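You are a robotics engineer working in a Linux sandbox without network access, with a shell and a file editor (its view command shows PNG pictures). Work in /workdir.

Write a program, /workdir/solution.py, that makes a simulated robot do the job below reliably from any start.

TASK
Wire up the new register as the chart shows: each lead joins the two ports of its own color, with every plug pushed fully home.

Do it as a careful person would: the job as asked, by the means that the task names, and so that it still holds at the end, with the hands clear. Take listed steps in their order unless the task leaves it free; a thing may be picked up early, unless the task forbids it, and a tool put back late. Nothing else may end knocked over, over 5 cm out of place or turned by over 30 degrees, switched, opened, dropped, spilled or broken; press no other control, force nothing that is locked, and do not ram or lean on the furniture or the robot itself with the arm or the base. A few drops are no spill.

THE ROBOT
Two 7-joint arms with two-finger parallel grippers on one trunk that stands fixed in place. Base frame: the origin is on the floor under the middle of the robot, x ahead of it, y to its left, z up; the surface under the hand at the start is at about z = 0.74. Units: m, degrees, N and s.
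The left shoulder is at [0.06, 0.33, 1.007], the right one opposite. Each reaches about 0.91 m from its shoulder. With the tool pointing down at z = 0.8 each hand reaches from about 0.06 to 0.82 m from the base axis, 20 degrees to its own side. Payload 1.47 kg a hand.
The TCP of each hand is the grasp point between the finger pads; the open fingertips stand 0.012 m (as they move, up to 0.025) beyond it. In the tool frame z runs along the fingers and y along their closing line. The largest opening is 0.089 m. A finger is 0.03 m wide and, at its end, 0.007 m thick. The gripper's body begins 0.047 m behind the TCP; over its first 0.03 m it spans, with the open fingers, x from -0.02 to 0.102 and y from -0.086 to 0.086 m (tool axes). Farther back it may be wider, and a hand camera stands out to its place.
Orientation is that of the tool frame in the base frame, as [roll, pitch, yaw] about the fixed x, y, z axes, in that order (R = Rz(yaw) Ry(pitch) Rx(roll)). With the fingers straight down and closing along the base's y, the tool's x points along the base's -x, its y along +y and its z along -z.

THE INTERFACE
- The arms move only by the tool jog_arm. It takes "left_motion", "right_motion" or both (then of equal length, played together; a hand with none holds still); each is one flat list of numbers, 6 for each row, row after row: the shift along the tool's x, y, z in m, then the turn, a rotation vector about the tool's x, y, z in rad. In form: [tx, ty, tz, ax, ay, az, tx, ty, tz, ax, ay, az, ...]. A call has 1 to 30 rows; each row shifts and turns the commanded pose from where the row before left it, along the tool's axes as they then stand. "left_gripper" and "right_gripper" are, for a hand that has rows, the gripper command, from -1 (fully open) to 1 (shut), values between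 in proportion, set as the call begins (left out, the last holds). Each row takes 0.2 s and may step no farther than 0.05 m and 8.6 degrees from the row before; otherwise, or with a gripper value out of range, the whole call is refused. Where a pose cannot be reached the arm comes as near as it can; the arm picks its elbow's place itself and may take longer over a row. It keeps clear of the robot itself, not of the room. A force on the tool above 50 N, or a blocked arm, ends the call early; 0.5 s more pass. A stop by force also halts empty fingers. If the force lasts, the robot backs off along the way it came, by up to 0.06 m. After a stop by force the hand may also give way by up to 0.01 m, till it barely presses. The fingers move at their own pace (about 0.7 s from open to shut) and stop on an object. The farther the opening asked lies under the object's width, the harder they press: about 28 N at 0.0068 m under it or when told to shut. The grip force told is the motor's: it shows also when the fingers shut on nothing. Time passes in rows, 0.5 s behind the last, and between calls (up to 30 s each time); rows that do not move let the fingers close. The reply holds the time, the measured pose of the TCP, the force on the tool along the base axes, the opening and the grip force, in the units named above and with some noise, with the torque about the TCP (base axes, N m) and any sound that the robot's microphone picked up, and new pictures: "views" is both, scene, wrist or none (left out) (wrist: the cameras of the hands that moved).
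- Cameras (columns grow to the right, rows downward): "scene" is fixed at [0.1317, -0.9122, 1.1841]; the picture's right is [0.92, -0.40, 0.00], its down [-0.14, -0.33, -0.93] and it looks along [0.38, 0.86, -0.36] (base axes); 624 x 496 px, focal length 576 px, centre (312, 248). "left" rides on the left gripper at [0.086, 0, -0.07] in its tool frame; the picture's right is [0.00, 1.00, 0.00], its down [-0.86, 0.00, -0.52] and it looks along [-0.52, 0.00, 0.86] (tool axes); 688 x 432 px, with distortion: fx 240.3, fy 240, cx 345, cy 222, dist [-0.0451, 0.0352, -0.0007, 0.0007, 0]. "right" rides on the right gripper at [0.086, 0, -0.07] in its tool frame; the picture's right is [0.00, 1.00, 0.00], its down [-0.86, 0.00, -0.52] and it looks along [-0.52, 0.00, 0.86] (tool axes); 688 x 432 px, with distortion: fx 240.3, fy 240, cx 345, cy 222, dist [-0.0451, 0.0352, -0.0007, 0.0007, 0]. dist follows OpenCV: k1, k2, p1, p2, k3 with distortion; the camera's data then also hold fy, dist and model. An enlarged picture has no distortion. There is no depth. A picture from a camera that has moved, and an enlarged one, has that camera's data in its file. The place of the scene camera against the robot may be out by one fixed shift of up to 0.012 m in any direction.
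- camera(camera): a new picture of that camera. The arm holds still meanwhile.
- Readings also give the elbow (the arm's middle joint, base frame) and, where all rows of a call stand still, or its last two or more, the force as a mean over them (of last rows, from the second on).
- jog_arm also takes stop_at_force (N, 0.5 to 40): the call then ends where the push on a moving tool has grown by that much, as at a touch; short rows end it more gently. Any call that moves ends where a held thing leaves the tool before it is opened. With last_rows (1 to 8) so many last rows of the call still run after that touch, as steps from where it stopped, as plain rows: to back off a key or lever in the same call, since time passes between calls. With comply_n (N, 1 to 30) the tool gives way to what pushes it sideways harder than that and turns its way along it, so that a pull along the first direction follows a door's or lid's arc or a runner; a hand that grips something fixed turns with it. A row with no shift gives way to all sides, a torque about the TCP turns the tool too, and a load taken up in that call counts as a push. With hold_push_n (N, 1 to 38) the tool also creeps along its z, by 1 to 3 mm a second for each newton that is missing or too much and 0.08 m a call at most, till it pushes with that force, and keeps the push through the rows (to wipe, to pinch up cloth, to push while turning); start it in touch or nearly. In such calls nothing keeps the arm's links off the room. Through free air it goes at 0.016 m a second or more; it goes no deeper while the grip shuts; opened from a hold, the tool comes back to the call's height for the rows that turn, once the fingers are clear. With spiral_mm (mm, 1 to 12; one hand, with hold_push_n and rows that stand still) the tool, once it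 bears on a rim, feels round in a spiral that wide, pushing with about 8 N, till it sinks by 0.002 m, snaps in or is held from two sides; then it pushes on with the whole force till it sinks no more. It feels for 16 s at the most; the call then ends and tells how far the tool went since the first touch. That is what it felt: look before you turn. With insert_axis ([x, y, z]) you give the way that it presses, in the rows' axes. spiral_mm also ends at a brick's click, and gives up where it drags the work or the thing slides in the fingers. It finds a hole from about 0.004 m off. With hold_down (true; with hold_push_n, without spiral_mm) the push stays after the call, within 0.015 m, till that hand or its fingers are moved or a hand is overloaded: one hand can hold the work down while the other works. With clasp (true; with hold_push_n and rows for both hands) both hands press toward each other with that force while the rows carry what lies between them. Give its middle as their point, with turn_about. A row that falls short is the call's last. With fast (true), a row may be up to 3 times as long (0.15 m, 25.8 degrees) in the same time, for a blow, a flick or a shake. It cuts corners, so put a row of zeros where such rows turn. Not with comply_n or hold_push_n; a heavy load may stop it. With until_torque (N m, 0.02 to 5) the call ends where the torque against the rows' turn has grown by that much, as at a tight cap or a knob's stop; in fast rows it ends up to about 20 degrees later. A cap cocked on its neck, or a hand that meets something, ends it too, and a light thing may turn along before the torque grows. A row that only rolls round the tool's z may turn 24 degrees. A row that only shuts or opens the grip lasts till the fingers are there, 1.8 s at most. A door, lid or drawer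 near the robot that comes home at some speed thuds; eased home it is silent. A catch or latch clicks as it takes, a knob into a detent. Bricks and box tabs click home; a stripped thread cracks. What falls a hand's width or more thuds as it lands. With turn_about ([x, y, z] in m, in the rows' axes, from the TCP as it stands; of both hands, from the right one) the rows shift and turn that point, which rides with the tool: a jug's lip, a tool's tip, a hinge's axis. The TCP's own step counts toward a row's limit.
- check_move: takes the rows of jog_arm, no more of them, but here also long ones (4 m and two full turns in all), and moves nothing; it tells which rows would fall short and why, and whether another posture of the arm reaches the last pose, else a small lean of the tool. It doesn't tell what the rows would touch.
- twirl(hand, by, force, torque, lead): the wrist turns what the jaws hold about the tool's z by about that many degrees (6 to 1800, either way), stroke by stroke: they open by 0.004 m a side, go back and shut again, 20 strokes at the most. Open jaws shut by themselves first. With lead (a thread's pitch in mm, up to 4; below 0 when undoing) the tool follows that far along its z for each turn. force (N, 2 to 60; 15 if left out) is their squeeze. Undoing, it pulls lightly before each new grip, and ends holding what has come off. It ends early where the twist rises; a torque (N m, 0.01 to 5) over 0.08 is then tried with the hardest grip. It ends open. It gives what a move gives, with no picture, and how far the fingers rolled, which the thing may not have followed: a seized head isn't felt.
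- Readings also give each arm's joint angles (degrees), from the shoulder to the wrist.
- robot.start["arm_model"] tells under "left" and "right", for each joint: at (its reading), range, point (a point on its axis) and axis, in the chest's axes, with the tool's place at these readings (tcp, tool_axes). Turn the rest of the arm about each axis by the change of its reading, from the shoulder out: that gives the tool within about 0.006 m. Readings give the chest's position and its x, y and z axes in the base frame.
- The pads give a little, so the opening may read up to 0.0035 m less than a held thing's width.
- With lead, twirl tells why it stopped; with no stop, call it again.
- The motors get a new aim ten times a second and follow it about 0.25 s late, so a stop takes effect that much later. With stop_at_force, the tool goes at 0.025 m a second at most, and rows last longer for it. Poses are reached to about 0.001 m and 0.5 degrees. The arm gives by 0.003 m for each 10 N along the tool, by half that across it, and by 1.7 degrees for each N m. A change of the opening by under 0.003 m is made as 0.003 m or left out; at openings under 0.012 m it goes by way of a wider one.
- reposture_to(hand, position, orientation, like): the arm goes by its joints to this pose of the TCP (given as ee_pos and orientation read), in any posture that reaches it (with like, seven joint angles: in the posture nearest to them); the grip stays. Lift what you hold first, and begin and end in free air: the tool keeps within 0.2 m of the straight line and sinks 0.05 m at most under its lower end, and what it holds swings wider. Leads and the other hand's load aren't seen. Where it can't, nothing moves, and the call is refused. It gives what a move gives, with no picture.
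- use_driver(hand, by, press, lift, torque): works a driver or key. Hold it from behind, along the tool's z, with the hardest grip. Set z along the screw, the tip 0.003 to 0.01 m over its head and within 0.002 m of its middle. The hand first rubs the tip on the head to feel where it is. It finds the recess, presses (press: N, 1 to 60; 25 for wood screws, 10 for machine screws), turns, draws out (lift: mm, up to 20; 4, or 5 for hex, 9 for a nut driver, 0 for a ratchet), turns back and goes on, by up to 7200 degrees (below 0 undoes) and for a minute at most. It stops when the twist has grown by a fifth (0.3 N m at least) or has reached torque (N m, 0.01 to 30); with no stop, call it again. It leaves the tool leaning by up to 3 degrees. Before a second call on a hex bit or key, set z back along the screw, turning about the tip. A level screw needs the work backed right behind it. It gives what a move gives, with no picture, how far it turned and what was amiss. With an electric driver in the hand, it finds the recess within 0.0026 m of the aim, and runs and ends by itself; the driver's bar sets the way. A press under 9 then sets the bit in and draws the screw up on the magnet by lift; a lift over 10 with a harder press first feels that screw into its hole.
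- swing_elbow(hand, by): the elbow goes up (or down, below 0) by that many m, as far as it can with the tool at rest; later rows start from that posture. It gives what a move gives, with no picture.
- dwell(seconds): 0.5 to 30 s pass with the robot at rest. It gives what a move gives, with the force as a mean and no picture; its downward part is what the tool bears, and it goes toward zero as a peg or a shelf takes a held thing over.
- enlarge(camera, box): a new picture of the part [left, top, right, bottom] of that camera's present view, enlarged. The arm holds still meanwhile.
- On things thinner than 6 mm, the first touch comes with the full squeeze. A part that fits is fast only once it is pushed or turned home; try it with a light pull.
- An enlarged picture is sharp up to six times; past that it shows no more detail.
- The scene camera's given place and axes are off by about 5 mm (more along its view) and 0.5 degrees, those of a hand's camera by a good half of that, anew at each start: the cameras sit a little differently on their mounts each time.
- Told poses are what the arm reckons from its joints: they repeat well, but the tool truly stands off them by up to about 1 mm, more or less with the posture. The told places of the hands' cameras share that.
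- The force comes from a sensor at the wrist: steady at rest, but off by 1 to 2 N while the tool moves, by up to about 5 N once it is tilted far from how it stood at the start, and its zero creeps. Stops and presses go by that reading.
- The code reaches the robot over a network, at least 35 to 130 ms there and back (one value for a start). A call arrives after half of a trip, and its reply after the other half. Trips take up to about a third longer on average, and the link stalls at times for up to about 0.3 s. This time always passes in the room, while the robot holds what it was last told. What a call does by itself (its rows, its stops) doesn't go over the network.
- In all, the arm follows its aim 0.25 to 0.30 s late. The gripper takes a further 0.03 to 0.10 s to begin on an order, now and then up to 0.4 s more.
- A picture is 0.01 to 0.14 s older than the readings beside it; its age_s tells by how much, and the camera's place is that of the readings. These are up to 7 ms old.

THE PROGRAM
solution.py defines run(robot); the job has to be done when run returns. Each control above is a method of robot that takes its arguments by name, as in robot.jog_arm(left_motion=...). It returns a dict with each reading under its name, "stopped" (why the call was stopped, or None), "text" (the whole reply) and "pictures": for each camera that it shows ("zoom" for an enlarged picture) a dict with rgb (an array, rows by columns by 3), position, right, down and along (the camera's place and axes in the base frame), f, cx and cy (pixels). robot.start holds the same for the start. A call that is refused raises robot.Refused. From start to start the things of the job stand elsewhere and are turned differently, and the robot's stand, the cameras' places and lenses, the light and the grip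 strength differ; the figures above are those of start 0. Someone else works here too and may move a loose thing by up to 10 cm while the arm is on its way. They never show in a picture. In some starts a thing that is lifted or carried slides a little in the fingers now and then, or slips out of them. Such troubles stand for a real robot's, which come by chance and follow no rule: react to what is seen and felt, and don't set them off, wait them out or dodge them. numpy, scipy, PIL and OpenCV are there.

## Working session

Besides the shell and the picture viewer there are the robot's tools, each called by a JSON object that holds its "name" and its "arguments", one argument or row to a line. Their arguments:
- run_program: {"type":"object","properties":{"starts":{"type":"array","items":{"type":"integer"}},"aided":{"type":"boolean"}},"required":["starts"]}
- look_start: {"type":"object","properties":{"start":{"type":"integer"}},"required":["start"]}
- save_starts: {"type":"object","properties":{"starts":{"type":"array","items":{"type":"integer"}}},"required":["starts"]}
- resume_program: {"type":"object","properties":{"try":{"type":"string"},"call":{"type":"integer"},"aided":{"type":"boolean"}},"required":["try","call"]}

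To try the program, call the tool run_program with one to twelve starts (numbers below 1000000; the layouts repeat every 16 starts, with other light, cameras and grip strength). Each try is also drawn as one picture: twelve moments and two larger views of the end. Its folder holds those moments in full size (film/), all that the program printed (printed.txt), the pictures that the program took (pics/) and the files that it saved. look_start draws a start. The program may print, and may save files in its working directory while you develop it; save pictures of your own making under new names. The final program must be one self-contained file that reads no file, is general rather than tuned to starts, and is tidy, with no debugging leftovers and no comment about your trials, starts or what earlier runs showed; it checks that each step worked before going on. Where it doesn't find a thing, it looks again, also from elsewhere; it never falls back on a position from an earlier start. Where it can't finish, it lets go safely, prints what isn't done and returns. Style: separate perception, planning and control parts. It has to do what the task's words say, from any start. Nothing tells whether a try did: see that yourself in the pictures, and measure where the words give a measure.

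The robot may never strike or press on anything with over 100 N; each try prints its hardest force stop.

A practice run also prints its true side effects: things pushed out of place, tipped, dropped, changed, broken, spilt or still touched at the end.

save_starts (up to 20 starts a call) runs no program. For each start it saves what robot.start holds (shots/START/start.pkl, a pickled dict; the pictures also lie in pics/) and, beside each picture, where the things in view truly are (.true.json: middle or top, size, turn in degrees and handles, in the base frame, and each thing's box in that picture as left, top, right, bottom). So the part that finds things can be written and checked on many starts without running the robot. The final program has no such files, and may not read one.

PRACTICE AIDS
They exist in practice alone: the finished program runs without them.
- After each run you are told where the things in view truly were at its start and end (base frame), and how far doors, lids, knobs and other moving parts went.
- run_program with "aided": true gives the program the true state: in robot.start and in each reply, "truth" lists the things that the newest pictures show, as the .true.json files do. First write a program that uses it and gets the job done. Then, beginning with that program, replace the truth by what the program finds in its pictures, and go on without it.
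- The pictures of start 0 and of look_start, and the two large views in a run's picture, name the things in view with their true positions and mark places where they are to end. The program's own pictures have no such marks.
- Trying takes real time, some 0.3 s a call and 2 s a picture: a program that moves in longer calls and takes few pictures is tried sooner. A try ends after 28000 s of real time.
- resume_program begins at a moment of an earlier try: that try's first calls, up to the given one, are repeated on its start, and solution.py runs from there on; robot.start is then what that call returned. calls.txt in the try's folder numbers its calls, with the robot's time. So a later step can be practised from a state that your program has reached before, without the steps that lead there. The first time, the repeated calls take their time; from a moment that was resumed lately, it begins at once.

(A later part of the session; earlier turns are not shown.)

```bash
    nearest, jobs = wrap(start.yaw - row.yaw), []
    for side, turned in itertools.product(SIDES, (nearest, nearest - np.copysign(360, nearest))):
        effort = max(strain(side, start, turned), strain(side, end, turned + job.carrying_turn))
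        if effort < 1 and is_clear(row, end, job.grip.opening):
            jobs.append(replace(job, side=side, reaching_turn=turned, cost=effort + abs(turned) / 1000))
    return sorted(jobs, key=lambda job: job.cost)


def resting_places(row, plug, port, ports, tables):
    """Free places near a plug, from which a hand could plug it in: (that job, the turn to get there)."""
    anchor, whole_turn = mate_of(port, ports), turn_into(port, ports, plug.pose)
    around = grid(np.arange(-0.04, 0.036, 0.004), np.arange(-0.028, 0.0281, 0.004))
    _, across, height = row.local(plug.pose.p)
    places = []
    for x, y in itertools.product(np.arange(-0.24, -0.089, 0.025), across + np.arange(-0.15, 0.151, 0.03)):
        spot = row.apply([x, y, height])
        table, distance = nearest_table(tables, spot), np.linalg.norm(spot - plug.pose.p)
        if anchor.filled and np.linalg.norm(spot - anchor.pose.p) > 0.7 * LEAD_LENGTH:
            continue
        for turned in np.array([0, 0.4, 0.7, 1]) * whole_turn:
            pose = Pose(spot, plug.pose.turned(turned).R)
            if distance > 0.03 or abs(turned) > 30 or plug.on_side:
                clutter = table.at(table.others[plug.colour], pose.apply(around)).mean()
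                places.append((12 * clutter + 5 * distance + abs(turned) / 300 + 5 * max(0, x + 0.125), pose, turned))
    ranked = []
    for cost, pose, turned in sorted(places, key=lambda place: place[0])[:100]:
        moved = replace(plug, pose=pose)
        for job in with_hands(row, Job(moved, body_grip(moved, tilt=5), port.seat, whole_turn - turned, port))[:1]:
            ranked.append((cost + job.cost, job, turned))
    return [(job, turned) for _, job, turned in sorted(ranked, key=lambda entry: entry[0])]


# ----------------------------------------------------------------------------
# Planning: what to do next
# ----------------------------------------------------------------------------

class Planner:
    """Chooses jobs, and remembers what went wrong. `is_possible` tells whether an arm can follow a job's path."""

    MOVING_COST = 1.3

    def __init__(self, row, ports, is_possible):
        self.row, self.ports, self.is_possible = row, ports, is_possible
        self.failed, self.on_their_sides = [], []
        self.detours, self.rolls = Counter(), Counter()

    def note(self, job, setback):
        if setback:
            self.failed.append(job)
        if isinstance(setback, LiesOnItsSide):
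            self.on_their_sides.append(job.plug)
        elif job.plug.on_side:
            self.rolls[job.plug.colour] += 1
        if setback or not job.port:
            self.detours[job.plug.colour] += 1

    def urgency_cost(self, plug, plugs):
        """A lead that is begun is finished first; then come those near the devices, before others cover them."""
        is_begun = any(port.filled for port in self.ports if port.colour == plug.colour)
        distance = np.mean([-self.row.local(other.pose.p)[0] for other in plugs if other.colour == plug.colour])
        return (0 if is_begun else 2 + 20 * distance) + 0.6 * max(0, self.detours[plug.colour] - 2)

    def crossing_cost(self, plug, plugs, port):
        """Taking a plug past its loose mate would flip the loop, and roll that plug over."""
        mate = mate_of(plug, plugs)
        return 3 * ramp(port_side(port, self.ports) * (mate.pose.p[1] - port.pose.p[1]), -0.06, 0.02) if mate else 0

    def failure_cost(self, grip):
        return sum(1.2 for old in self.failed
                   if old.grip.width == grip.width and np.linalg.norm(old.grip.spot.p - grip.spot.p) < 0.012)

    def inserting_options(self, plug, plugs, port):
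        mate = mate_of(plug, plugs)
        pivot = mate.pose.p if mate and np.linalg.norm(mate.pose.p - plug.pose.p) < 0.12 else None
        for grip in usable(self.row, plug, inserting_grips(plug)):
            for job in with_hands(self.row, Job(plug, grip, port.seat, turn_into(port, self.ports, plug.pose), port, pivot)):
                failures = sum(old.port is port and old.side == job.side for old in self.failed)
                yield grip.cost + self.failure_cost(grip) + job.cost + 0.2 * failures, [job]

    def moving_options(self, plug, port, tables):
        @functools.cache
        def places():
            reachable = (place for place in resting_places(self.row, plug, port, self.ports, tables)[:12]
                         if self.is_possible(place[0]))
            return list(itertools.islice(reachable, 3))

        def jobs(grip):
            roll = ROLL * port_side(port, self.ports) * (-1) ** self.rolls[plug.colour] if plug.on_side else 0
            for following, turned in places():
                target = following.plug.pose @ Pose(np.zeros(3), turn("x", roll))
                yield from with_hands(self.row, Job(plug, grip, target, turned))[:2]

        for grip in usable(self.row, plug, rolling_grips(plug) if plug.on_side else moving_grips(self.row, plug)):
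            yield self.MOVING_COST + grip.cost + self.failure_cost(grip) * (not plug.on_side), jobs(grip)

    def choose(self, plugs, tables):
        """The next job, or None."""
        options = []
        for plug in plugs:
            plug.on_side = any(old.colour == plug.colour and np.linalg.norm(old.pose.p - plug.pose.p) < 0.012
                               for old in self.on_their_sides)
            port = port_for(plug, plugs, self.ports)
            own = [*self.moving_options(plug, port, tables)]
            if not plug.on_side:
                own += self.inserting_options(plug, plugs, port)
            base = self.urgency_cost(plug, plugs) + self.crossing_cost(plug, plugs, port)
            options += [(base + cost, jobs) for cost, jobs in own]
        jobs = itertools.chain.from_iterable(jobs for _, jobs in sorted(options, key=lambda option: option[0]))
        return next(filter(self.is_possible, jobs), None)
E
python - <<'E'
s=open('/workdir/src/50_control.py').read()
s=s.replace('''class Setback(Exception):
    """A step did not work; the plug is laid down and the table is looked at anew."""


''','')
h=open('/workdir/src/00_head.py').read()
h=h.rstrip('\n')+'''


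class Setback(Exception):
    """A step did not work; the plug is laid down and the table is looked at anew."""


class LiesOnItsSide(Setback):
    """The plug has to be rolled over before it can go into its port."""
'''
open('/workdir/src/00_head.py','w').write(h)
s=s.replace('''    def nudge(self''','''    def feel_along(self, path, force):
        """Follows a path till a force of this size stops the hand and stays. Returns whether it got to the end."""
        rest, width = self.force, self.width
        poses = subdivide([self.pose, *path], 0.045, 8)[1:]
        for _ in range(4):
            if self.follow(poses, stop_at_force=force):
                return True
            gaps = [np.dot(self.pose.gap_to(pose), (1, 0.002)) for pose in poses]
            if np.linalg.norm(self.force - rest) > 0.5 * force or self.width < width - 0.002 or gaps[-1] < 0.006:
                break
            poses = poses[min(np.argmin(gaps) + 1, len(poses) - 1):]
        return False

    def nudge(self''')
s=s.replace('''    @property
    def unwinding''','''    @property
    def force(self):
        return self.read("wrist_force")

    @property
    def width(self):
        return float(self.read("gripper_width"))

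    @property
    def heard_snap(self):
        return "snap" in self.arms.readings.get("heard", "")

    @property
    def unwinding''')
s=s.replace('float(arm.read("gripper_width")))\n            if shift','arm.width)\n            if shift').replace(".max() > 60:",".max() > 80:")
s=s.replace("0.045, 8)) for side","0.046, 8.2)) for side")
s=s[:s.index('def look_at_plug')]+'''def look_at_grip(arm, row, ports, job):
    """The job, with its plug and its grip as the hand that hovers over them sees them."""
    plug, grip = job.plug, job.grip
    table = TableMap(arm.view(arm.enlarged(grip.spot.apply(grid((-0.05, 0.05), (-0.045, 0.045))))), row, ports)
    if grip.is_on_cable:
        spot = find_cable(table, plug.colour, grip.spot, 0.018, 28)
        seen = spot and replace(plug, pose=spot @ grip.spot.inverse() @ plug.pose, table=table)
    else:
        near = [seen for seen in find_plugs([table], plug.colour, 2) if np.all(np.less(seen.pose.gap_to(plug.pose), (0.02, 25)))]
        seen = min(near, key=lambda seen: seen.pose.gap_to(plug.pose), default=None)
        spot = seen and body_grip(seen).spot
    if not seen:
        raise Setback("it is no longer where it lay")
    grip = replace(grip, spot=spot)
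    in_the_way = obstruction(seen, grip)
    if in_the_way > 1.5 * BLOCKED or not is_clear(row, grip.tool.moved(-0.003 * row.R[:, 0]), grip.opening):
        raise Setback("there is no room for the fingers")
    if in_the_way > 0.25 and not grip.is_on_cable:
        grip.rise = max(grip.rise, CABLE + 0.0005)
    return replace(job, plug=seen, grip=grip)


def look_at_port(arm, port, held):
    """Measures the port and the plug that is held before it. Returns the plug's pose in the tool's frame."""
    expected = arm.pose @ held
    area = np.vstack([expected.apply(body_corners((0.024, 0.02), -0.005)), port.pose.apply([(0, 0, 0.02)])])
    view = arm.view(arm.enlarged(area))
    plug = measure_held_plug(view, port.colour, expected)
    port.pose = measure_port(view, port, SHAPES[port.colour].width) or port.pose
    return arm.pose.inverse() @ plug if plug else held


# ----------------------------------------------------------------------------
# Control: picking up, laying down and plugging in
# ----------------------------------------------------------------------------

TOUCH = 4.0             # ends a descent
SNAG = 6.0              # ends a carry
RIM_PUSH = 15.0         # a plug that has not begun to slide in by then stands on the rim
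HARDEST_PUSH = 40.0
GIVE = np.array([0.0004, 0.00025, 0.00025])  # of the arm, in m per N: along a push and across it


def other_side(side):
    return SIDES[1 - SIDES.index(side)]


def hover(arms, row, job):
    """Brings the hand over the grip, while the other hand makes way."""
    arm, idle = arms.arm[job.side], other_side(job.side)
    path = job.approach_path(row, arm.pose)
    arms.follow({job.side: path, idle: [parking_pose(idle)]}, {job.side: job.grip.opening})
    if arm.pose.gap_to(path[-1])[0] > 0.01:
        raise Setback("the hand did not get over it")


def take_hold(arm, job):
    """Comes down, shuts the fingers and checks by their width what they hold. Returns its pose in the tool's frame."""
    plug, grip, shape = job.plug, job.grip, SHAPES[job.plug.colour]
    arm.follow([grip.tool.moved(0.035 * Z)])
    if not arm.feel_along([grip.tool], TOUCH) and not grip.is_on_cable:
        arm.nudge(0.0005 * Z)
    if arm.pose.p[2] - replace(grip, rise=0).tool.p[2] > (0.003 if grip.is_on_cable else plug.section[1] - 0.004):
        raise Setback("a finger came down on something")
    arm.set_opening(0)
    if job.port and not shape.is_round and abs(arm.width - shape.height) < 0.001:
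        raise LiesOnItsSide("the plug lies on its side")
    if grip.is_on_cable:
        is_held = 0.001 < arm.width < CABLE + 0.002
    else:
        is_held = abs(arm.width - shape.width) < 0.001 if job.port else arm.width > shape.height - 0.002
    if not is_held:
        raise Setback("the fingers did not get a clean hold")
    planned = grip.tool.inverse() @ plug.pose
    return Pose((arm.pose.inverse() @ plug.pose).p * (1, 0, 1), planned.R) if job.port else planned


def carry(arm, row, job, held):
    width, end = arm.width, job.end_pose(held)
    if arm.feel_along(job.lifting_path(arm.pose), SNAG):
        arm.feel_along(job.carrying_path(row, arm.pose, end), SNAG)
    if arm.width < width - 0.002:
        raise Setback("it slipped out of the fingers")
    if arm.pose.gap_to(end)[0] > 0.01:
        raise Setback("it was held back on the way")


def let_go(arm):
    """Opens the fingers a little and draws them straight off."""
    arm.set_opening(arm.width + SPARE_OPENING)
    arm.feel_along([arm.pose.moved(-0.035 * arm.pose.R[:, 2])], 2 * SNAG)


def lay_down(arm, row):
    """Lowers what the hand holds to the table, well before the devices."""
    arm.feel_along([in_lane(row, arm.pose, 0.11)], SNAG)
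    arm.feel_along([resting_on_table(arm.pose, arm.width + SPARE_OPENING, 0.005)], TOUCH)


def tip_in_port(arm, port, held):
    """Where the held plug's tip is, in the port's frame, and the turn that would line the plug up."""
    plug = arm.pose @ held
    tip = port.pose.local(plug.ahead(HALF_BODY + SHAPES[port.colour].tip).p)
    return tip, plug.R @ plug.turn_to(port.pose)


def line_up(arm, port, held):
    """Brings the tip to just before the hole in ever shorter steps, each of which takes out the last one's miss."""
    for gap in (0.007, 0.003):
        arm.follow([port.seat.ahead(-SHAPES[port.colour].tip - gap) @ held.inverse()], stop_at_force=TOUCH)


def push_home(arm, port, held):
    """Pushes step by step, giving way sideways. Returns whether the plug snapped in."""
    rest, touched = arm.force, None
    for _ in range(45):
        tip, rotation = tip_in_port(arm, port, held)
        force = (arm.force - rest) @ port.pose.R
        if touched is None and -force[0] > 2.5:
            touched = tip[0]
        if -force[0] > HARDEST_PUSH or -force[0] > RIM_PUSH and tip[0] < touched + 0.001:
            break
        if tip[0] > SHAPES[port.colour].tip + 0.005:
            break
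        step = -0.7 * tip if touched is None else 0.00012 * force
        step[0] = 0.0015 if touched is None else 0.002
        arm.nudge(port.pose.R @ step, 0.5 * rotation)
        if arm.heard_snap:
            arm.nudge(0.002 * port.pose.R[:, 0])
            unload(arm, rest)
            return True
    unload(arm, rest)
    return False


def unload(arm, rest):
    """Takes the arm's aim back till the hand hardly presses."""
    for _ in range(4):
        force = arm.force - rest
        if np.linalg.norm(force) < 4:
            return
        arm.nudge(GIVE * force)


def feel_home(arm, port):
    """Feels round the rim in a spiral and pushes. Returns whether the plug snapped in."""
    axis = (port.pose.R[:, 0] @ arm.pose.R).tolist()
    arm.arms.jog({arm.side: [np.zeros(6)] * 10}, hold_push_n=25, spiral_mm=4, insert_axis=axis)
    return arm.heard_snap


def plug_in(arm, port, held):
    for attempt in range(3):
        held = look_at_port(arm, port, held)
        line_up(arm, port, held)
        if feel_home(arm, port) if attempt else push_home(arm, port, held):
            port.filled = True
            return
        arm.follow([port.seat.ahead(-STAND_OFF) @ held.inverse()])
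    raise Setback("the plug did not go in")


def do_job(arms, row, ports, job):
    arm = arms.arm[job.side]
    hover(arms, row, job)
    job = look_at_grip(arm, row, ports, job)
    try:
        held = take_hold(arm, job)
        try:
            carry(arm, row, job, held)
            if job.port:
                plug_in(arm, job.port, held)
        except Setback:
            if arm.width > 0.001:
                lay_down(arm, row)
            raise
    finally:
        let_go(arm)


# ----------------------------------------------------------------------------
# The whole job
# ----------------------------------------------------------------------------

MOST_ROUNDS = 45
OTHER_OVERVIEWS = ((0.0, 0.0), (-0.05, -0.10), (0.02, 0.12), (-0.09, 0.04))


def wire_up(arms, row, ports):
    """Plugs in lead after lead, till the pictures show a plug in every port or nothing more can be done."""
    def is_possible(job):
        idle = other_side(job.side)
        return arms.can_follow({job.side: job.whole_path(row, arms.arm[job.side].pose), idle: [parking_pose(idle)]})

    planner, fruitless = Planner(row, ports, is_possible), 0
    for _ in range(MOST_ROUNDS):
        tables = look_over_table(arms, row, ports, OTHER_OVERVIEWS[fruitless])
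        if all(port.filled for port in ports):
            return
        job = planner.choose(loose_plugs(tables, ports), tables)
        fruitless = 0 if job else fruitless + 1
        if fruitless == len(OTHER_OVERVIEWS):
            return
        if job:
            try:
                do_job(arms, row, ports, job)
                planner.note(job, None)
            except Setback as setback:
                print(f"{job.plug.colour} lead: {setback}; looking again.")
                planner.note(job, setback)


'''+s[s.index('def run(robot)'):]
open('/workdir/src/50_control.py','w').write(s)

d=open('/workdir/dev/debug.py').read()
d=d.replace('''s{p.score:.2f}{'SIDE' if p.on_side else ''}r{_r(finger_room(p),2)}"''','''{'SIDE' if p.on_side else ''}{'HIDDEN' if p.is_hidden else ''}"''')
d=d.replace("{j.grip} ->","{'CABLE' if j.grip.is_on_cable else 'body'}{_r(j.grip.spot.p[:2],0,1000)} t{j.grip.tilt:.0f}{' rev' if j.grip.is_reversed else ''} c{j.grip.cost:.2f} ->").replace("{_r(j.target.p,0,1000)} turns","{_r(j.target.p[:2],0,1000)} turns")
d=d.replace("_trace('choose_job', lambda o, *a: _job(o))","choose_job = Planner.choose; _trace('choose_job', lambda o, *a: _job(o)); Planner.choose = choose_job")
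d=d.replace("_trace('look_at_plug', lambda o, arm, row, ports, p: _pl(o) + ' moved ' + _ps(p.pose.inverse() @ o.pose))","_trace('look_at_grip', lambda o, arm, row, ports, j: _pl(o.plug) + f' obs {obstruction(o.plug, o.grip):.2f} moved ' + _ps(j.grip.spot.inverse() @ o.grip.spot))")
d=d.replace("_trace('pick_up', lambda o, *a: _ps(o))","_trace('take_hold', lambda o, arm, j: f'w {arm.width} z {arm.pose.p[2]} ' + _ps(o))")
open('/workdir/dev/debug.py','w').write(d)
E
sed -i 's/look_at_plug|pick_up/look_at_grip|take_hold/' dev/show.sh
cat >> dev/lib.py <<'E'
def scene(run,n):
    D=dump(run); S=[d for k,m,d in D if k=='survey'][0]; row=Pose(*S['row']); ports=[Port(c,Pose(p,R)) for c,p,R in S['ports']]
    d=[d for k,m,d in D if k=='loose_plugs' and m==n][0]
    for p,f in zip(ports,d['filled']): p.filled=f
    return row,ports,[TableMap(View(pic(run,n-1+i),*S['cal'][c]),row,ports) for i,c in enumerate(SIDES)]
def rounds(run): return [m for k,m,d in dump(run) if k=='loose_plugs']
def pl(p): return f"{p.colour}{(p.pose.p[:2]*1000).round().astype(int).tolist()}h{p.pose.yaw:.0f}{'SIDE'*p.on_side}{'HIDDEN'*p.is_hidden}"
def jb(j): return 'None' if j is None else f"{j.side} {pl(j.plug)} {'CABLE' if j.grip.is_on_cable else 'body'}{(j.grip.spot.p[:2]*1000).round()} t{j.grip.tilt:.0f}{' rev'*j.grip.is_reversed} c{j.grip.cost:.2f} -> {'PORT' if j.port else 'REST'} {(j.target.p[:2]*1000).round()} turns {j.reaching_turn:.0f} {j.carrying_turn:.0f} cost {j.cost:.2f}"
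E
cat > /tmp/t5.py <<'E'
import sys; sys.path.insert(0,'dev')
from lib import *
for run in sys.argv[1:]:
    for n in rounds(run):
        t0=time.time(); row,ports,T=scene(run,n); t1=time.time(); P=loose_plugs(T,ports); t2=time.time()
        j=Planner(row,ports,lambda j:bool(j.whole_path(row,overview_pose(row,j.side)))).choose(P,T)
        print(run,n,len(P),sum(not p.filled for p in ports),[pl(p) for p in P if p.is_hidden],jb(j),f'{t1-t0:.1f} {t2-t1:.1f} {time.time()-t2:.1f}')
E
python /tmp/t5.py 009_start{0,1,3,13}
```

```text
009_start0 9 12 12 [] right orange[525, -9]h-73 body[523.  -4.] t5 c0.00 -> PORT [ 582. -415.] turns 108 72 cost 0.29 0.5 2.2 0.3
009_start0 23 12 12 [] right orange[479, -10]h-78 body[478.  -5.] t5 c0.00 -> PORT [ 582. -415.] turns 102 78 cost 0.28 0.5 2.1 0.3
009_start0 55 11 11 [] right blue[551, -152]h-52 CABLE[ 521. -112.] t0 c0.36 -> REST [459. -62.] turns 131 0 cost 0.13 0.4 2.0 0.3
009_start0 67 11 11 [] right blue[557, -147]h-52 CABLE[ 527. -107.] t0 c0.36 -> REST [459. -56.] turns 133 0 cost 0.13 0.4 2.0 0.3
009_start1 9 12 12 [] right orange[509, -14]h-87 body[509.  -9.] t5 c0.00 -> PORT [ 585. -416.] turns 93 87 cost 0.27 0.4 1.6 0.2
009_start1 23 12 12 [] right orange[484, -14]h-90 body[484.  -9.] t5 c0.00 -> PORT [ 585. -416.] turns 90 90 cost 0.27 0.4 1.6 0.2
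009_start1 36 12 12 [] right orange[484, -14]h-90 body[484.  -9.] t5 c0.00 -> PORT [ 585. -416.] turns 90 90 cost 0.27 0.3 1.5 0.3
009_start1 69 11 11 [] left green[475, -103]h80 body[ 474. -108.] t5 c0.07 -> PORT [ 586. -125.] turns -100 -80 cost 0.44 0.4 1.5 0.3
009_start3 9 12 12 [] right orange[618, -64]h-60 body[615. -59.] t5 c0.00 -> PORT [ 683. -516.] turns 121 59 cost 0.40 0.3 2.0 0.3
009_start3 43 11 11 [] right orange[662, -85]h-27 body[657. -83.] t13 c0.40 -> PORT [ 683. -516.] turns 153 27 cost 0.45 0.4 2.0 0.2
009_start3 56 11 11 [] right orange[618, -156]h-26 body[ 613. -154.] t5 c0.00 -> PORT [ 683. -516.] turns 154 26 cost 0.44 0.4 2.1 0.2
009_start3 69 11 11 [] right orange[603, -85]h14 body[599. -86.] t5 c0.00 -> PORT [ 683. -516.] turns 194 -14 cost 0.48 0.4 2.0 0.2
009_start13 9 12 12 [] left blue[478, -93]h59 body[475. -97.] t5 c0.00 -> PORT [532. 334.] turns -121 -59 cost 0.17 0.4 2.3 0.2
009_start13 23 12 12 [] right orange[471, 35]h-37 body[467.  38.] t5 c0.09 -> PORT [ 536. -315.] turns 142 38 cost 0.16 0.4 1.9 0.2
009_start13 61 11 11 [] left orange[472, -19]h64 body[470. -24.] t5 c0.04 -> PORT [535. -64.] turns -116 -64 cost 0.12 0.4 2.1 0.2
009_start13 104 10 10 [] left blue[435, 260]h-3 body[430. 260.] t5 c0.35 -> PORT [532. 334.] turns -183 3 cost 0.23 0.4 1.5 0.2
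```

```bash
cd /workdir; ls; ls src dev runs; wc -l src/*.py; cat dev/build.sh; cat /tmp/x.py
```

```text
dev
pics
runs
shots
solution.py
src
start0
dev:
base.py
build.sh
debug.py
geo.py
lib.py
main.py
mont.py
ov.py
show.sh

runs:
002_start0
003_start0
004_start0
005_start0
006_start0
007_start0
007_start1
007_start10
007_start11
007_start13
007_start3
007_start4
007_start6
008_start0
009_start0
009_start1
009_start13
009_start3

src:
00_head.py
10_camera.py
20_ports.py
30_plugs.py
40_plan.py
50_control.py
  188 src/00_head.py
  133 src/10_camera.py
  141 src/20_ports.py
  263 src/30_plugs.py
  338 src/40_plan.py
  398 src/50_control.py
 1461 total
#!/bin/bash
# build.sh [clean] [extra file]
cd /workdir
if [ "$1" = clean ]; then cat src/*.py > solution.py; else cat src/*.py dev/debug.py $1 > solution.py; fi
python -c "import solution" && rm -rf __pycache__ && wc -l solution.py
MOST_ROUNDS = 4
```

```bash
cd /workdir; cat src/00_head.py src/10_camera.py src/20_ports.py
```

```text
"""Wires up the register: each lead is plugged into the two ports of its own colour.

The hand cameras are first calibrated on the robot's own fingertips and the row of ports is
surveyed. Then, plug by plug: look at the table, choose a plug, a port and a hand, pick the plug
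up from above, line it up with the port in one enlarged picture and push it in till it snaps.
A plug that is covered, out of reach or badly turned is first moved to a better place.

Frames: a plug's x runs toward its tip, from the middle of its body; a port's x runs into the
device, from the middle of the hole; z is up in both. Units are m, degrees and N.
"""

import functools
import itertools
from collections import Counter
from dataclasses import dataclass, field, replace

import cv2
import numpy as np
from scipy import ndimage
from scipy.spatial.transform import Rotation

# ----------------------------------------------------------------------------
# The things of the job and the hand
# ----------------------------------------------------------------------------


@dataclass(frozen=True)
class Shape:
    """A kind of plug: its body's section, its metal tip's length and the rim of its port."""
    width: float
    height: float
    tip: float
    rim: tuple
    is_round: bool = False


FLAT = Shape(0.018, 0.011, 0.009, (0.0146, 0.0071))
SQUARE = Shape(0.017, 0.014, 0.013, (0.0142, 0.0104))
BARREL = Shape(0.013, 0.013, 0.0095, (0.0066, 0.0066), is_round=True)
SHAPES = {"red": FLAT, "green": FLAT, "blue": FLAT, "orange": SQUARE, "yellow": SQUARE, "white": BARREL}
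HUES = {"red": (-20, 12), "orange": (12, 35), "yellow": (35, 70), "green": (95, 175), "blue": (195, 255)}

HALF_BODY = 0.016           # half the length of a plug's body
BODY_ROUNDING = 0.002
COLLAR = 0.010              # the strain relief behind the body
CABLE = 0.004               # diameter
LEAD_LENGTH = 0.47
PATCH = (0.034, 0.026)      # the coloured field round a port

TABLE_Z = 0.74
PORT_Z = TABLE_Z + 0.0357
TABLE_DEPTH = 0.31          # from the devices' fronts to the table's edge
DEVICE_STEPS = ((0.0, 0.106), (0.032, 0.17), (0.12, 0.35))  # how far back the devices get how high

SIDES = ("left", "right")
OUTWARD = {"left": 1, "right": -1}
FULL_OPENING = 0.089
FINGER_END = 0.025          # beyond the TCP, with the fingers nearly shut
FINGER_HALF_WIDTH = 0.015
FINGER_THICKNESS = 0.008
SHOULDERS = {side: np.array([0.06, 0.33 * OUTWARD[side], 1.007]) for side in SIDES}
CAMERA_PLACE = np.array([0.086, 0.0, -0.07])
X, Y, Z = np.eye(3)

# ----------------------------------------------------------------------------
# Geometry
# ----------------------------------------------------------------------------


def unit(vector):
    return np.asarray(vector, float) / np.linalg.norm(vector)


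def turn(axis, degrees):
    return Rotation.from_euler(axis, degrees, degrees=True).as_matrix()


def wrap(degrees):
    return (degrees + 180) % 360 - 180


def azimuth(vector):
    return np.degrees(np.arctan2(vector[..., 1], vector[..., 0]))


def ramp(values, low, high):
    return np.clip((values - low) / (high - low), 0, 1)


def grid(xs, ys, z=0.0):
    """The points of a grid, shaped (len(xs), len(ys), 3)."""
    x, y = np.meshgrid(xs, ys, indexing="ij")
    return np.stack([x, y, np.full(x.shape, float(z))], -1)


@dataclass
class Pose:
    p: np.ndarray
    R: np.ndarray = field(default_factory=lambda: np.eye(3))

    def apply(self, points):
        return np.asarray(points, float) @ self.R.T + self.p

    def local(self, points):
        return (np.asarray(points, float) - self.p) @ self.R

    def __matmul__(self, other):
        return Pose(self.apply(other.p), self.R @ other.R)

    def inverse(self):
        return Pose(-self.p @ self.R, self.R.T)

    def moved(self, shift):
        return Pose(self.p + shift, self.R)

    def ahead(self, distance):
        return self.moved(distance * self.R[:, 0])

    def at_height(self, z):
        return self.moved((z - self.p[2]) * Z)

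    def turn_to(self, other):
        """The rotation vector, in this pose's axes, that leads to the other's orientation."""
        return Rotation.from_matrix(self.R.T @ other.R).as_rotvec()

    def gap_to(self, other):
        """Distance and angle to another pose."""
        return np.linalg.norm(other.p - self.p), np.degrees(np.linalg.norm(self.turn_to(other)))

    def turned(self, degrees):
        """This pose, turned about the vertical."""
        return Pose(self.p, turn("z", degrees) @ self.R)

    @property
    def yaw(self):
        return azimuth(self.R[:, 0])


def subdivide(path, step, angle):
    """The path with poses put in between, none farther from the last than this step and angle."""
    poses = [path[0]]
    for start, end in zip(path, path[1:]):
        distance, degrees = start.gap_to(end)
        count = int(max(1, np.ceil(distance / step), np.ceil(degrees / angle)))
        shares = np.arange(1, count + 1) / count
        turns = Rotation.from_rotvec(shares[:, None] * start.turn_to(end)).as_matrix()
        poses += [Pose(start.p + share * (end.p - start.p), start.R @ R) for share, R in zip(shares, turns)]
    return poses


@dataclass(eq=False)
class Port:
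    colour: str
    pose: Pose
    filled: bool = False

    @property
    def seat(self):
        """The pose of a plug that is fully home."""
        return self.pose.ahead(-HALF_BODY)


@dataclass(eq=False)
class Plug:
    """A plug that lies on the table. `cable` follows its cable from the collar on, as far as it shows.

    Of a hidden plug only the cable shows, and its pose is a guess.
    """
    colour: str
    pose: Pose
    on_side: bool = False
    table: "TableMap" = None
    cable: np.ndarray = None
    is_hidden: bool = False

    @property
    def section(self):
        """Width and height as it lies."""
        shape = SHAPES[self.colour]
        return (shape.height, shape.width) if self.on_side else (shape.width, shape.height)


class Setback(Exception):
    """A step did not work; the plug is laid down and the table is looked at anew."""


class LiesOnItsSide(Setback):
    """The plug has to be rolled over before it can go into its port."""
# ----------------------------------------------------------------------------
# Perception: cameras and outline fitting
# ----------------------------------------------------------------------------

class View:
    """A picture with its camera model. `shift` corrects the camera's place, `gains` its colour cast."""

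    def __init__(self, picture, shift=np.zeros(3), gains=np.ones(3)):
        self.rgb = (np.asarray(picture["rgb"], np.float32) * np.float32(gains)).astype(np.float32)
        self.axes = np.array([picture["right"], picture["down"], picture["along"]], float)
        self.origin = np.asarray(picture["position"], float) + shift @ self.axes
        self.focal = np.array([picture["f"], picture.get("fy", picture["f"])])
        self.centre = np.array([picture["cx"], picture["cy"]])
        self.dist = np.asarray(picture.get("dist", np.zeros(5)), float)

    def depth(self, points):
        return (points - self.origin) @ self.axes[2]

    def project(self, points):
        local = (points - self.origin) @ self.axes.T
        depth = np.maximum(local[..., 2], 1e-3)
        x, y = np.clip(local[..., 0] / depth, -3, 3), np.clip(local[..., 1] / depth, -3, 3)
        k1, k2, p1, p2, k3 = self.dist
        r2 = x * x + y * y
        radial = 1 + r2 * (k1 + r2 * (k2 + r2 * k3))
        u = x * radial + 2 * p1 * x * y + p2 * (r2 + 2 * x * x)
        v = y * radial + p1 * (r2 + 2 * y * y) + 2 * p2 * x * y
        return np.stack([u, v], -1) * self.focal + self.centre

    def on_plane(self, pixels, point, normal):
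        """Where the rays through these pixels meet a plane."""
        matrix = np.array([[self.focal[0], 0, self.centre[0]], [0, self.focal[1], self.centre[1]], [0, 0, 1]])
        flat = cv2.undistortPoints(np.asarray(pixels, float).reshape(-1, 1, 2), matrix, self.dist).reshape(-1, 2)
        rays = np.c_[flat, np.ones(len(flat))] @ self.axes
        return self.origin + rays * ((point - self.origin) @ normal / (rays @ normal))[:, None]

    def shows(self, pixels, margin=1):
        rows, columns = self.rgb.shape[:2]
        return np.all((pixels >= margin) & (pixels <= np.array([columns, rows]) - 1 - margin), axis=-1)


def sample(image, pixels):
    """Bilinear values of an image at pixels of shape (a, b, 2)."""
    pixels = pixels.astype(np.float32)
    return cv2.remap(image, pixels[..., 0], pixels[..., 1], cv2.INTER_LINEAR, borderMode=cv2.BORDER_REPLICATE)


class Outline:
    """Points on the edges of a thing, in its own frame, each with a direction and a point on its bright side."""

    def __init__(self, edges, radius=0.0, spacing=0.001):
        points, tangents, insides, numbers = [], [], [], []
        for number, (start, end, inside) in enumerate(edges):
            start, end = np.asarray(start, float), np.asarray(end, float)
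            count = max(3, int(np.linalg.norm(end - start) / spacing))
            for share in (np.arange(count) + 0.5) / count:
                points.append(start + share * (end - start))
                tangents.append(unit(end - start))
                insides.append(inside)
                numbers.append(number)
        self.points, self.tangents = np.array(points), np.array(tangents)
        self.insides, self.numbers, self.radius = np.array(insides, float), np.array(numbers), radius

    def part(self, keep):
        """Drops all but these points."""
        self.points, self.tangents, self.insides = self.points[keep], self.tangents[keep], self.insides[keep]
        self.numbers = np.unique(self.numbers[keep], return_inverse=True)[1]
        return self

    def pixels(self, view, pose):
        """The outline's pixels and outward normals when the thing has this pose."""
        points = pose.apply(self.points)
        pixels = view.project(points)
        along = view.project(points + 1e-4 * self.tangents @ pose.R.T) - pixels
        normals = along[:, ::-1] * [1, -1] / (np.linalg.norm(along, axis=1, keepdims=True) + 1e-12)
        normals *= np.sign(((pixels - view.project(pose.apply(self.insides))) * normals).sum(1))[:, None]
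        if self.radius:
            rays = points - view.origin
            outward = np.cross(rays, self.tangents @ pose.R.T)
            outward /= np.linalg.norm(outward, axis=1, keepdims=True)
            step = view.project(points + self.radius * outward) - pixels
            pixels = pixels + normals * np.abs((step * normals).sum(1))[:, None]
        return pixels, normals


def edge_offsets(shade, pixels, normals, reach):
    """How far along each normal the shade drops most, and how steeply."""
    steps = np.arange(-reach - 2, reach + 2.01, 0.5)
    profiles = sample(shade, pixels[:, None] + steps[None, :, None] * normals[:, None])
    drop = -ndimage.gaussian_filter1d(profiles, 1.6, order=1, axis=1, mode="nearest")
    best = np.argmax((drop * np.exp(-0.5 * (steps / (1.5 * reach)) ** 2))[:, 4:-4], axis=1) + 4
    rows = np.arange(len(best))
    before, peak, after = drop[rows, best - 1], drop[rows, best], drop[rows, best + 1]
    bend = np.minimum(before - 2 * peak + after, -1e-9)
    return steps[best] + 0.5 * np.clip(0.5 * (before - after) / bend, -1, 1), np.maximum(peak, 0)


def fit_outline(view, shade, outline, place, spread, reaches, start=None):
    """Fits the pose place(values) so that the outline lies on the shade's edges.

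    `spread` says how far each value is expected from zero. Returns the values and, for each
    edge, the share of its points that ended on an edge of the picture.
    """
    spread = np.asarray(spread, float)
    values = np.zeros(len(spread)) if start is None else np.asarray(start, float)
    for reach in reaches:
        pixels, normals = outline.pixels(view, place(values))
        offsets, strength = edge_offsets(shade, pixels, normals, reach)
        targets = pixels + offsets[:, None] * normals
        weight = np.minimum(strength / (np.percentile(strength, 60) + 1e-9), 1) * view.shows(targets, 2)
        scale = max(0.6, 0.25 * reach)

        def misses(trial):
            return ((outline.pixels(view, place(trial))[0] - targets) * normals).sum(1)

        for _ in range(6):
            miss = misses(values)
            slope = np.stack([(misses(values + 0.01 * step) - miss) * 100 for step in np.diag(spread)], 1)
            trust = weight / (1 + (miss / scale) ** 2) / scale ** 2
            normal = slope.T @ (slope * trust[:, None]) + np.eye(len(spread))
            values = values - spread * np.linalg.solve(normal, slope.T @ (trust * miss) + values / spread)
    found = (np.abs(misses(values)) < 1.5) & (weight > 0.25)
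    return values, np.bincount(outline.numbers, found) / np.bincount(outline.numbers)


def best_placement(view, shade, outline, place, trials, gap):
    """Of the trial values, those for which the shade is brightest inside the outline against outside."""
    def contrast(values):
        pixels, normals = outline.pixels(view, place(values))
        pairs = sample(shade, np.stack([pixels - gap * normals, pixels + gap * normals], 1))
        return np.sum(pairs[:, 0] - pairs[:, 1])

    return max(trials, key=contrast)


def finger_outline(opening):
    """The edges of the two fingertips, in the tool's frame, that the hand's camera sees against the table."""
    edges = []
    for sign in (1, -1):
        def at(x, out, z):
            return x, sign * (opening / 2 + out), z

        inside = at(0.012, 0.003, 0.006)
        edges += [(at(0.014, 0.003, 0.011), at(0.014, 0.0065, 0.011), inside),
                  (at(0.014, 0.0081, 0.010), at(0.014, 0.0081, 0.006), inside),
                  (at(0.011, 0.0, 0.0105), at(-0.010, 0.0, 0.0105), inside)]
    return Outline(edges, spacing=0.0005)


def camera_shift(picture, tool, opening):
    """How far the camera sits off its told place, along its own axes, as its open fingers show; or None."""
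    view, outline = View(picture), finger_outline(opening)
    shade = -np.log(view.rgb.max(2) + 10)

    def place(shift):
        return tool.moved(-np.asarray(shift) @ view.axes)

    steps = np.arange(-0.006, 0.0061, 0.0015)
    start = best_placement(view, shade, outline, place, itertools.product(steps, steps, steps[::2]), 4)
    shift, found = fit_outline(view, shade, outline, place, [0.004] * 3, (8, 5, 3, 2), start)
    return shift if found.mean() > 0.7 else None


def colour_gains(picture):
    """Gains that make the table grey, from a picture whose upper half shows mostly table."""
    rgb = np.asarray(picture["rgb"], float)
    table = np.median(rgb[:len(rgb) // 3].reshape(-1, 3), axis=0)
    return table.mean() / table


# ----------------------------------------------------------------------------
# Perception: colours and ports
# ----------------------------------------------------------------------------

def colour_masks(rgb, grey):
    """For each lead's colour, how surely each pixel has it (0 to 1). `grey` is the table's brightness."""
    hue, saturation, value = cv2.split(cv2.cvtColor(rgb, cv2.COLOR_RGB2HSV))
    vivid = ramp(saturation, 0.2, 0.4) * ramp(value / grey, 0.25, 0.45)
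    masks = {colour: vivid * ((hue - low) % 360 < high - low) for colour, (low, high) in HUES.items()}
    masks["white"] = ramp(rgb.min(2) / grey, 1.1, 1.28) * (1 - ramp(saturation, 0.15, 0.25))
    return {colour: mask.astype(np.float32) for colour, mask in masks.items()}


def colour_shade(view, colour):
    """A picture that is bright where the colour is, and changes evenly across its blurred edges."""
    if colour == "white":
        return view.rgb.min(2)
    pure = cv2.cvtColor(np.float32([[[np.mean(HUES[colour]) % 360, 1, 1]]]), cv2.COLOR_HSV2RGB)[0, 0]
    return view.rgb @ np.float32(unit(pure - pure.mean()))


def port_outline(shape, visible_width=None):
    """A port's edges: those of its patch and of its rim, or as much as shows through a gap this wide."""
    half_y, half_z = np.array(PATCH) / 2
    span = half_y - 0.004 if visible_width is None else visible_width / 2
    edges = [((0, -span, z), (0, span, z), (0, 0, 0)) for z in (-half_z, half_z)]
    if visible_width is None:
        edges += [((0, y, 0.004 - half_z), (0, y, half_z - 0.004), (0, 0, 0)) for y in (-half_y, half_y)]
    if shape.is_round:
        angles = np.linspace(0, 2 * np.pi, 12, endpoint=False)
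        corners = np.c_[np.zeros(12), np.cos(angles), np.sin(angles)]
    else:
        corners = np.array([(0, 1, 1), (0, -1, 1), (0, -1, -1), (0, 1, -1)])
    corners = corners * (0, shape.rim[0] / 2, shape.rim[1] / 2)
    for start, end in zip(corners, np.roll(corners, 1, axis=0)):
        edges.append((0.9 * start + 0.1 * end, 0.1 * start + 0.9 * end, start + end))
    return Outline(edges, spacing=0.0007)


def port_candidates(view):
    """Coloured patches at the ports' height with a hole in them and a dark ground: (score, colour, place)."""
    step = 0.002
    xs, ys = np.arange(0.42, 0.82, step), np.arange(-0.8, 0.8, step)
    grey = np.median(view.rgb[:len(view.rgb) // 4])
    masks = colour_masks(view.rgb, grey)
    masks["white"] = ramp(view.rgb.min(2) / grey, 0.45, 0.85).astype(np.float32)
    masks["light"] = ramp(view.rgb.max(2) / grey, 0.45, 0.85).astype(np.float32)
    levels = {dz: view.project(grid(xs, ys, PORT_Z + dz)) for dz in (-0.024, -0.017, -0.009, 0.0, 0.009)}

    def band(name, dz, dy, width):
        values = sample(masks[name], levels[dz]) * view.shows(levels[dz])
        return ndimage.shift(ndimage.uniform_filter1d(values, round(width / step), axis=1), (0, dy / step), order=0)

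    ground = (band("light", -0.024, 0, 0.03) + band("light", -0.017, 0, 0.03)) / 2
    found = []
    for colour in SHAPES:
        ring = np.min([band(colour, -0.009, 0, 0.026), band(colour, 0.009, 0, 0.026),
                       band(colour, 0.0, 0.012, 0.006), band(colour, 0.0, -0.012, 0.006)], axis=0)
        beside = (band(colour, 0.0, 0.022, 0.006) + band(colour, 0.0, -0.022, 0.006)) / 2
        score = ring - ground - 0.5 * beside - 0.4 * band(colour, 0.0, 0, 0.006)
        peaks = (score == ndimage.maximum_filter(score, 15)) & (score > 0.25)
        found += [(score[i, j], colour, np.array([xs[i], ys[j], PORT_Z])) for i, j in zip(*np.nonzero(peaks))]
    return found


def find_ports(views):
    """The ports that these views show, at most two of a colour, and the frame of their row; or None."""
    sightings = []
    for view in views:
        for score, colour, place in port_candidates(view):
            shift, found = fit_outline(view, colour_shade(view, colour), port_outline(SHAPES[colour]),
                                       lambda values: Pose(place + values), (0.006, 0.006, 0.0003), (3, 2, 2))
            if found[:4].mean() > 0.6:
                sightings.append((score * view.focal[0] / view.depth(place), colour, place + shift))
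    places = np.array([place for _, _, place in sightings]).reshape(-1, 3)
    lines = [np.polyfit([a[1], b[1]], [a[0], b[0]], 1) for a, b in itertools.combinations(places, 2)
             if abs(a[1] - b[1]) > max(0.15, 3 * abs(a[0] - b[0]))]
    if not lines:
        return None
    in_row = max((np.abs(np.polyval(line, places[:, 1]) - places[:, 0]) < 0.006 for line in lines), key=np.sum)
    line = np.polyfit(places[in_row, 1], places[in_row, 0], 1)
    facing = turn("z", -np.degrees(np.arctan(line[0])))
    ports = []
    for _, colour, place in sorted(itertools.compress(sightings, in_row), key=lambda sighting: -sighting[0]):
        is_new = all(abs(port.pose.p[1] - place[1]) > 0.025 for port in ports)
        if is_new and sum(port.colour == colour for port in ports) < 2:
            ports.append(Port(colour, Pose(np.array([np.polyval(line, place[1]), place[1], PORT_Z]), facing)))
    middle = (places[in_row, 1].min() + places[in_row, 1].max()) / 2
    return ports, Pose(np.array([np.polyval(line, middle), middle, TABLE_Z]), facing)


def measure_port(view, port, gap):
    """The port's pose as seen through the gap between the fingers, or None."""
    shape, shade = SHAPES[port.colour], colour_shade(view, port.colour)
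    outline = port_outline(shape, visible_width=gap - 0.004)

    def place(values):
        depth, across, growth = values
        return port.pose @ Pose(np.array([depth, across, 0]), (1 + growth) * np.eye(3))

    steps = np.arange(-0.007, 0.0071, 0.0007)
    start = best_placement(view, shade, outline, place, itertools.product(steps, steps, [0.0]), 2.5)
    values, found = fit_outline(view, shade, outline, place, (0.004, 0.004, 0.01), (4, 3, 2), start)
    return place(values * (1, 1, 0)) if found[2:].mean() > 0.45 and found[:2].max() > 0.5 else None
```

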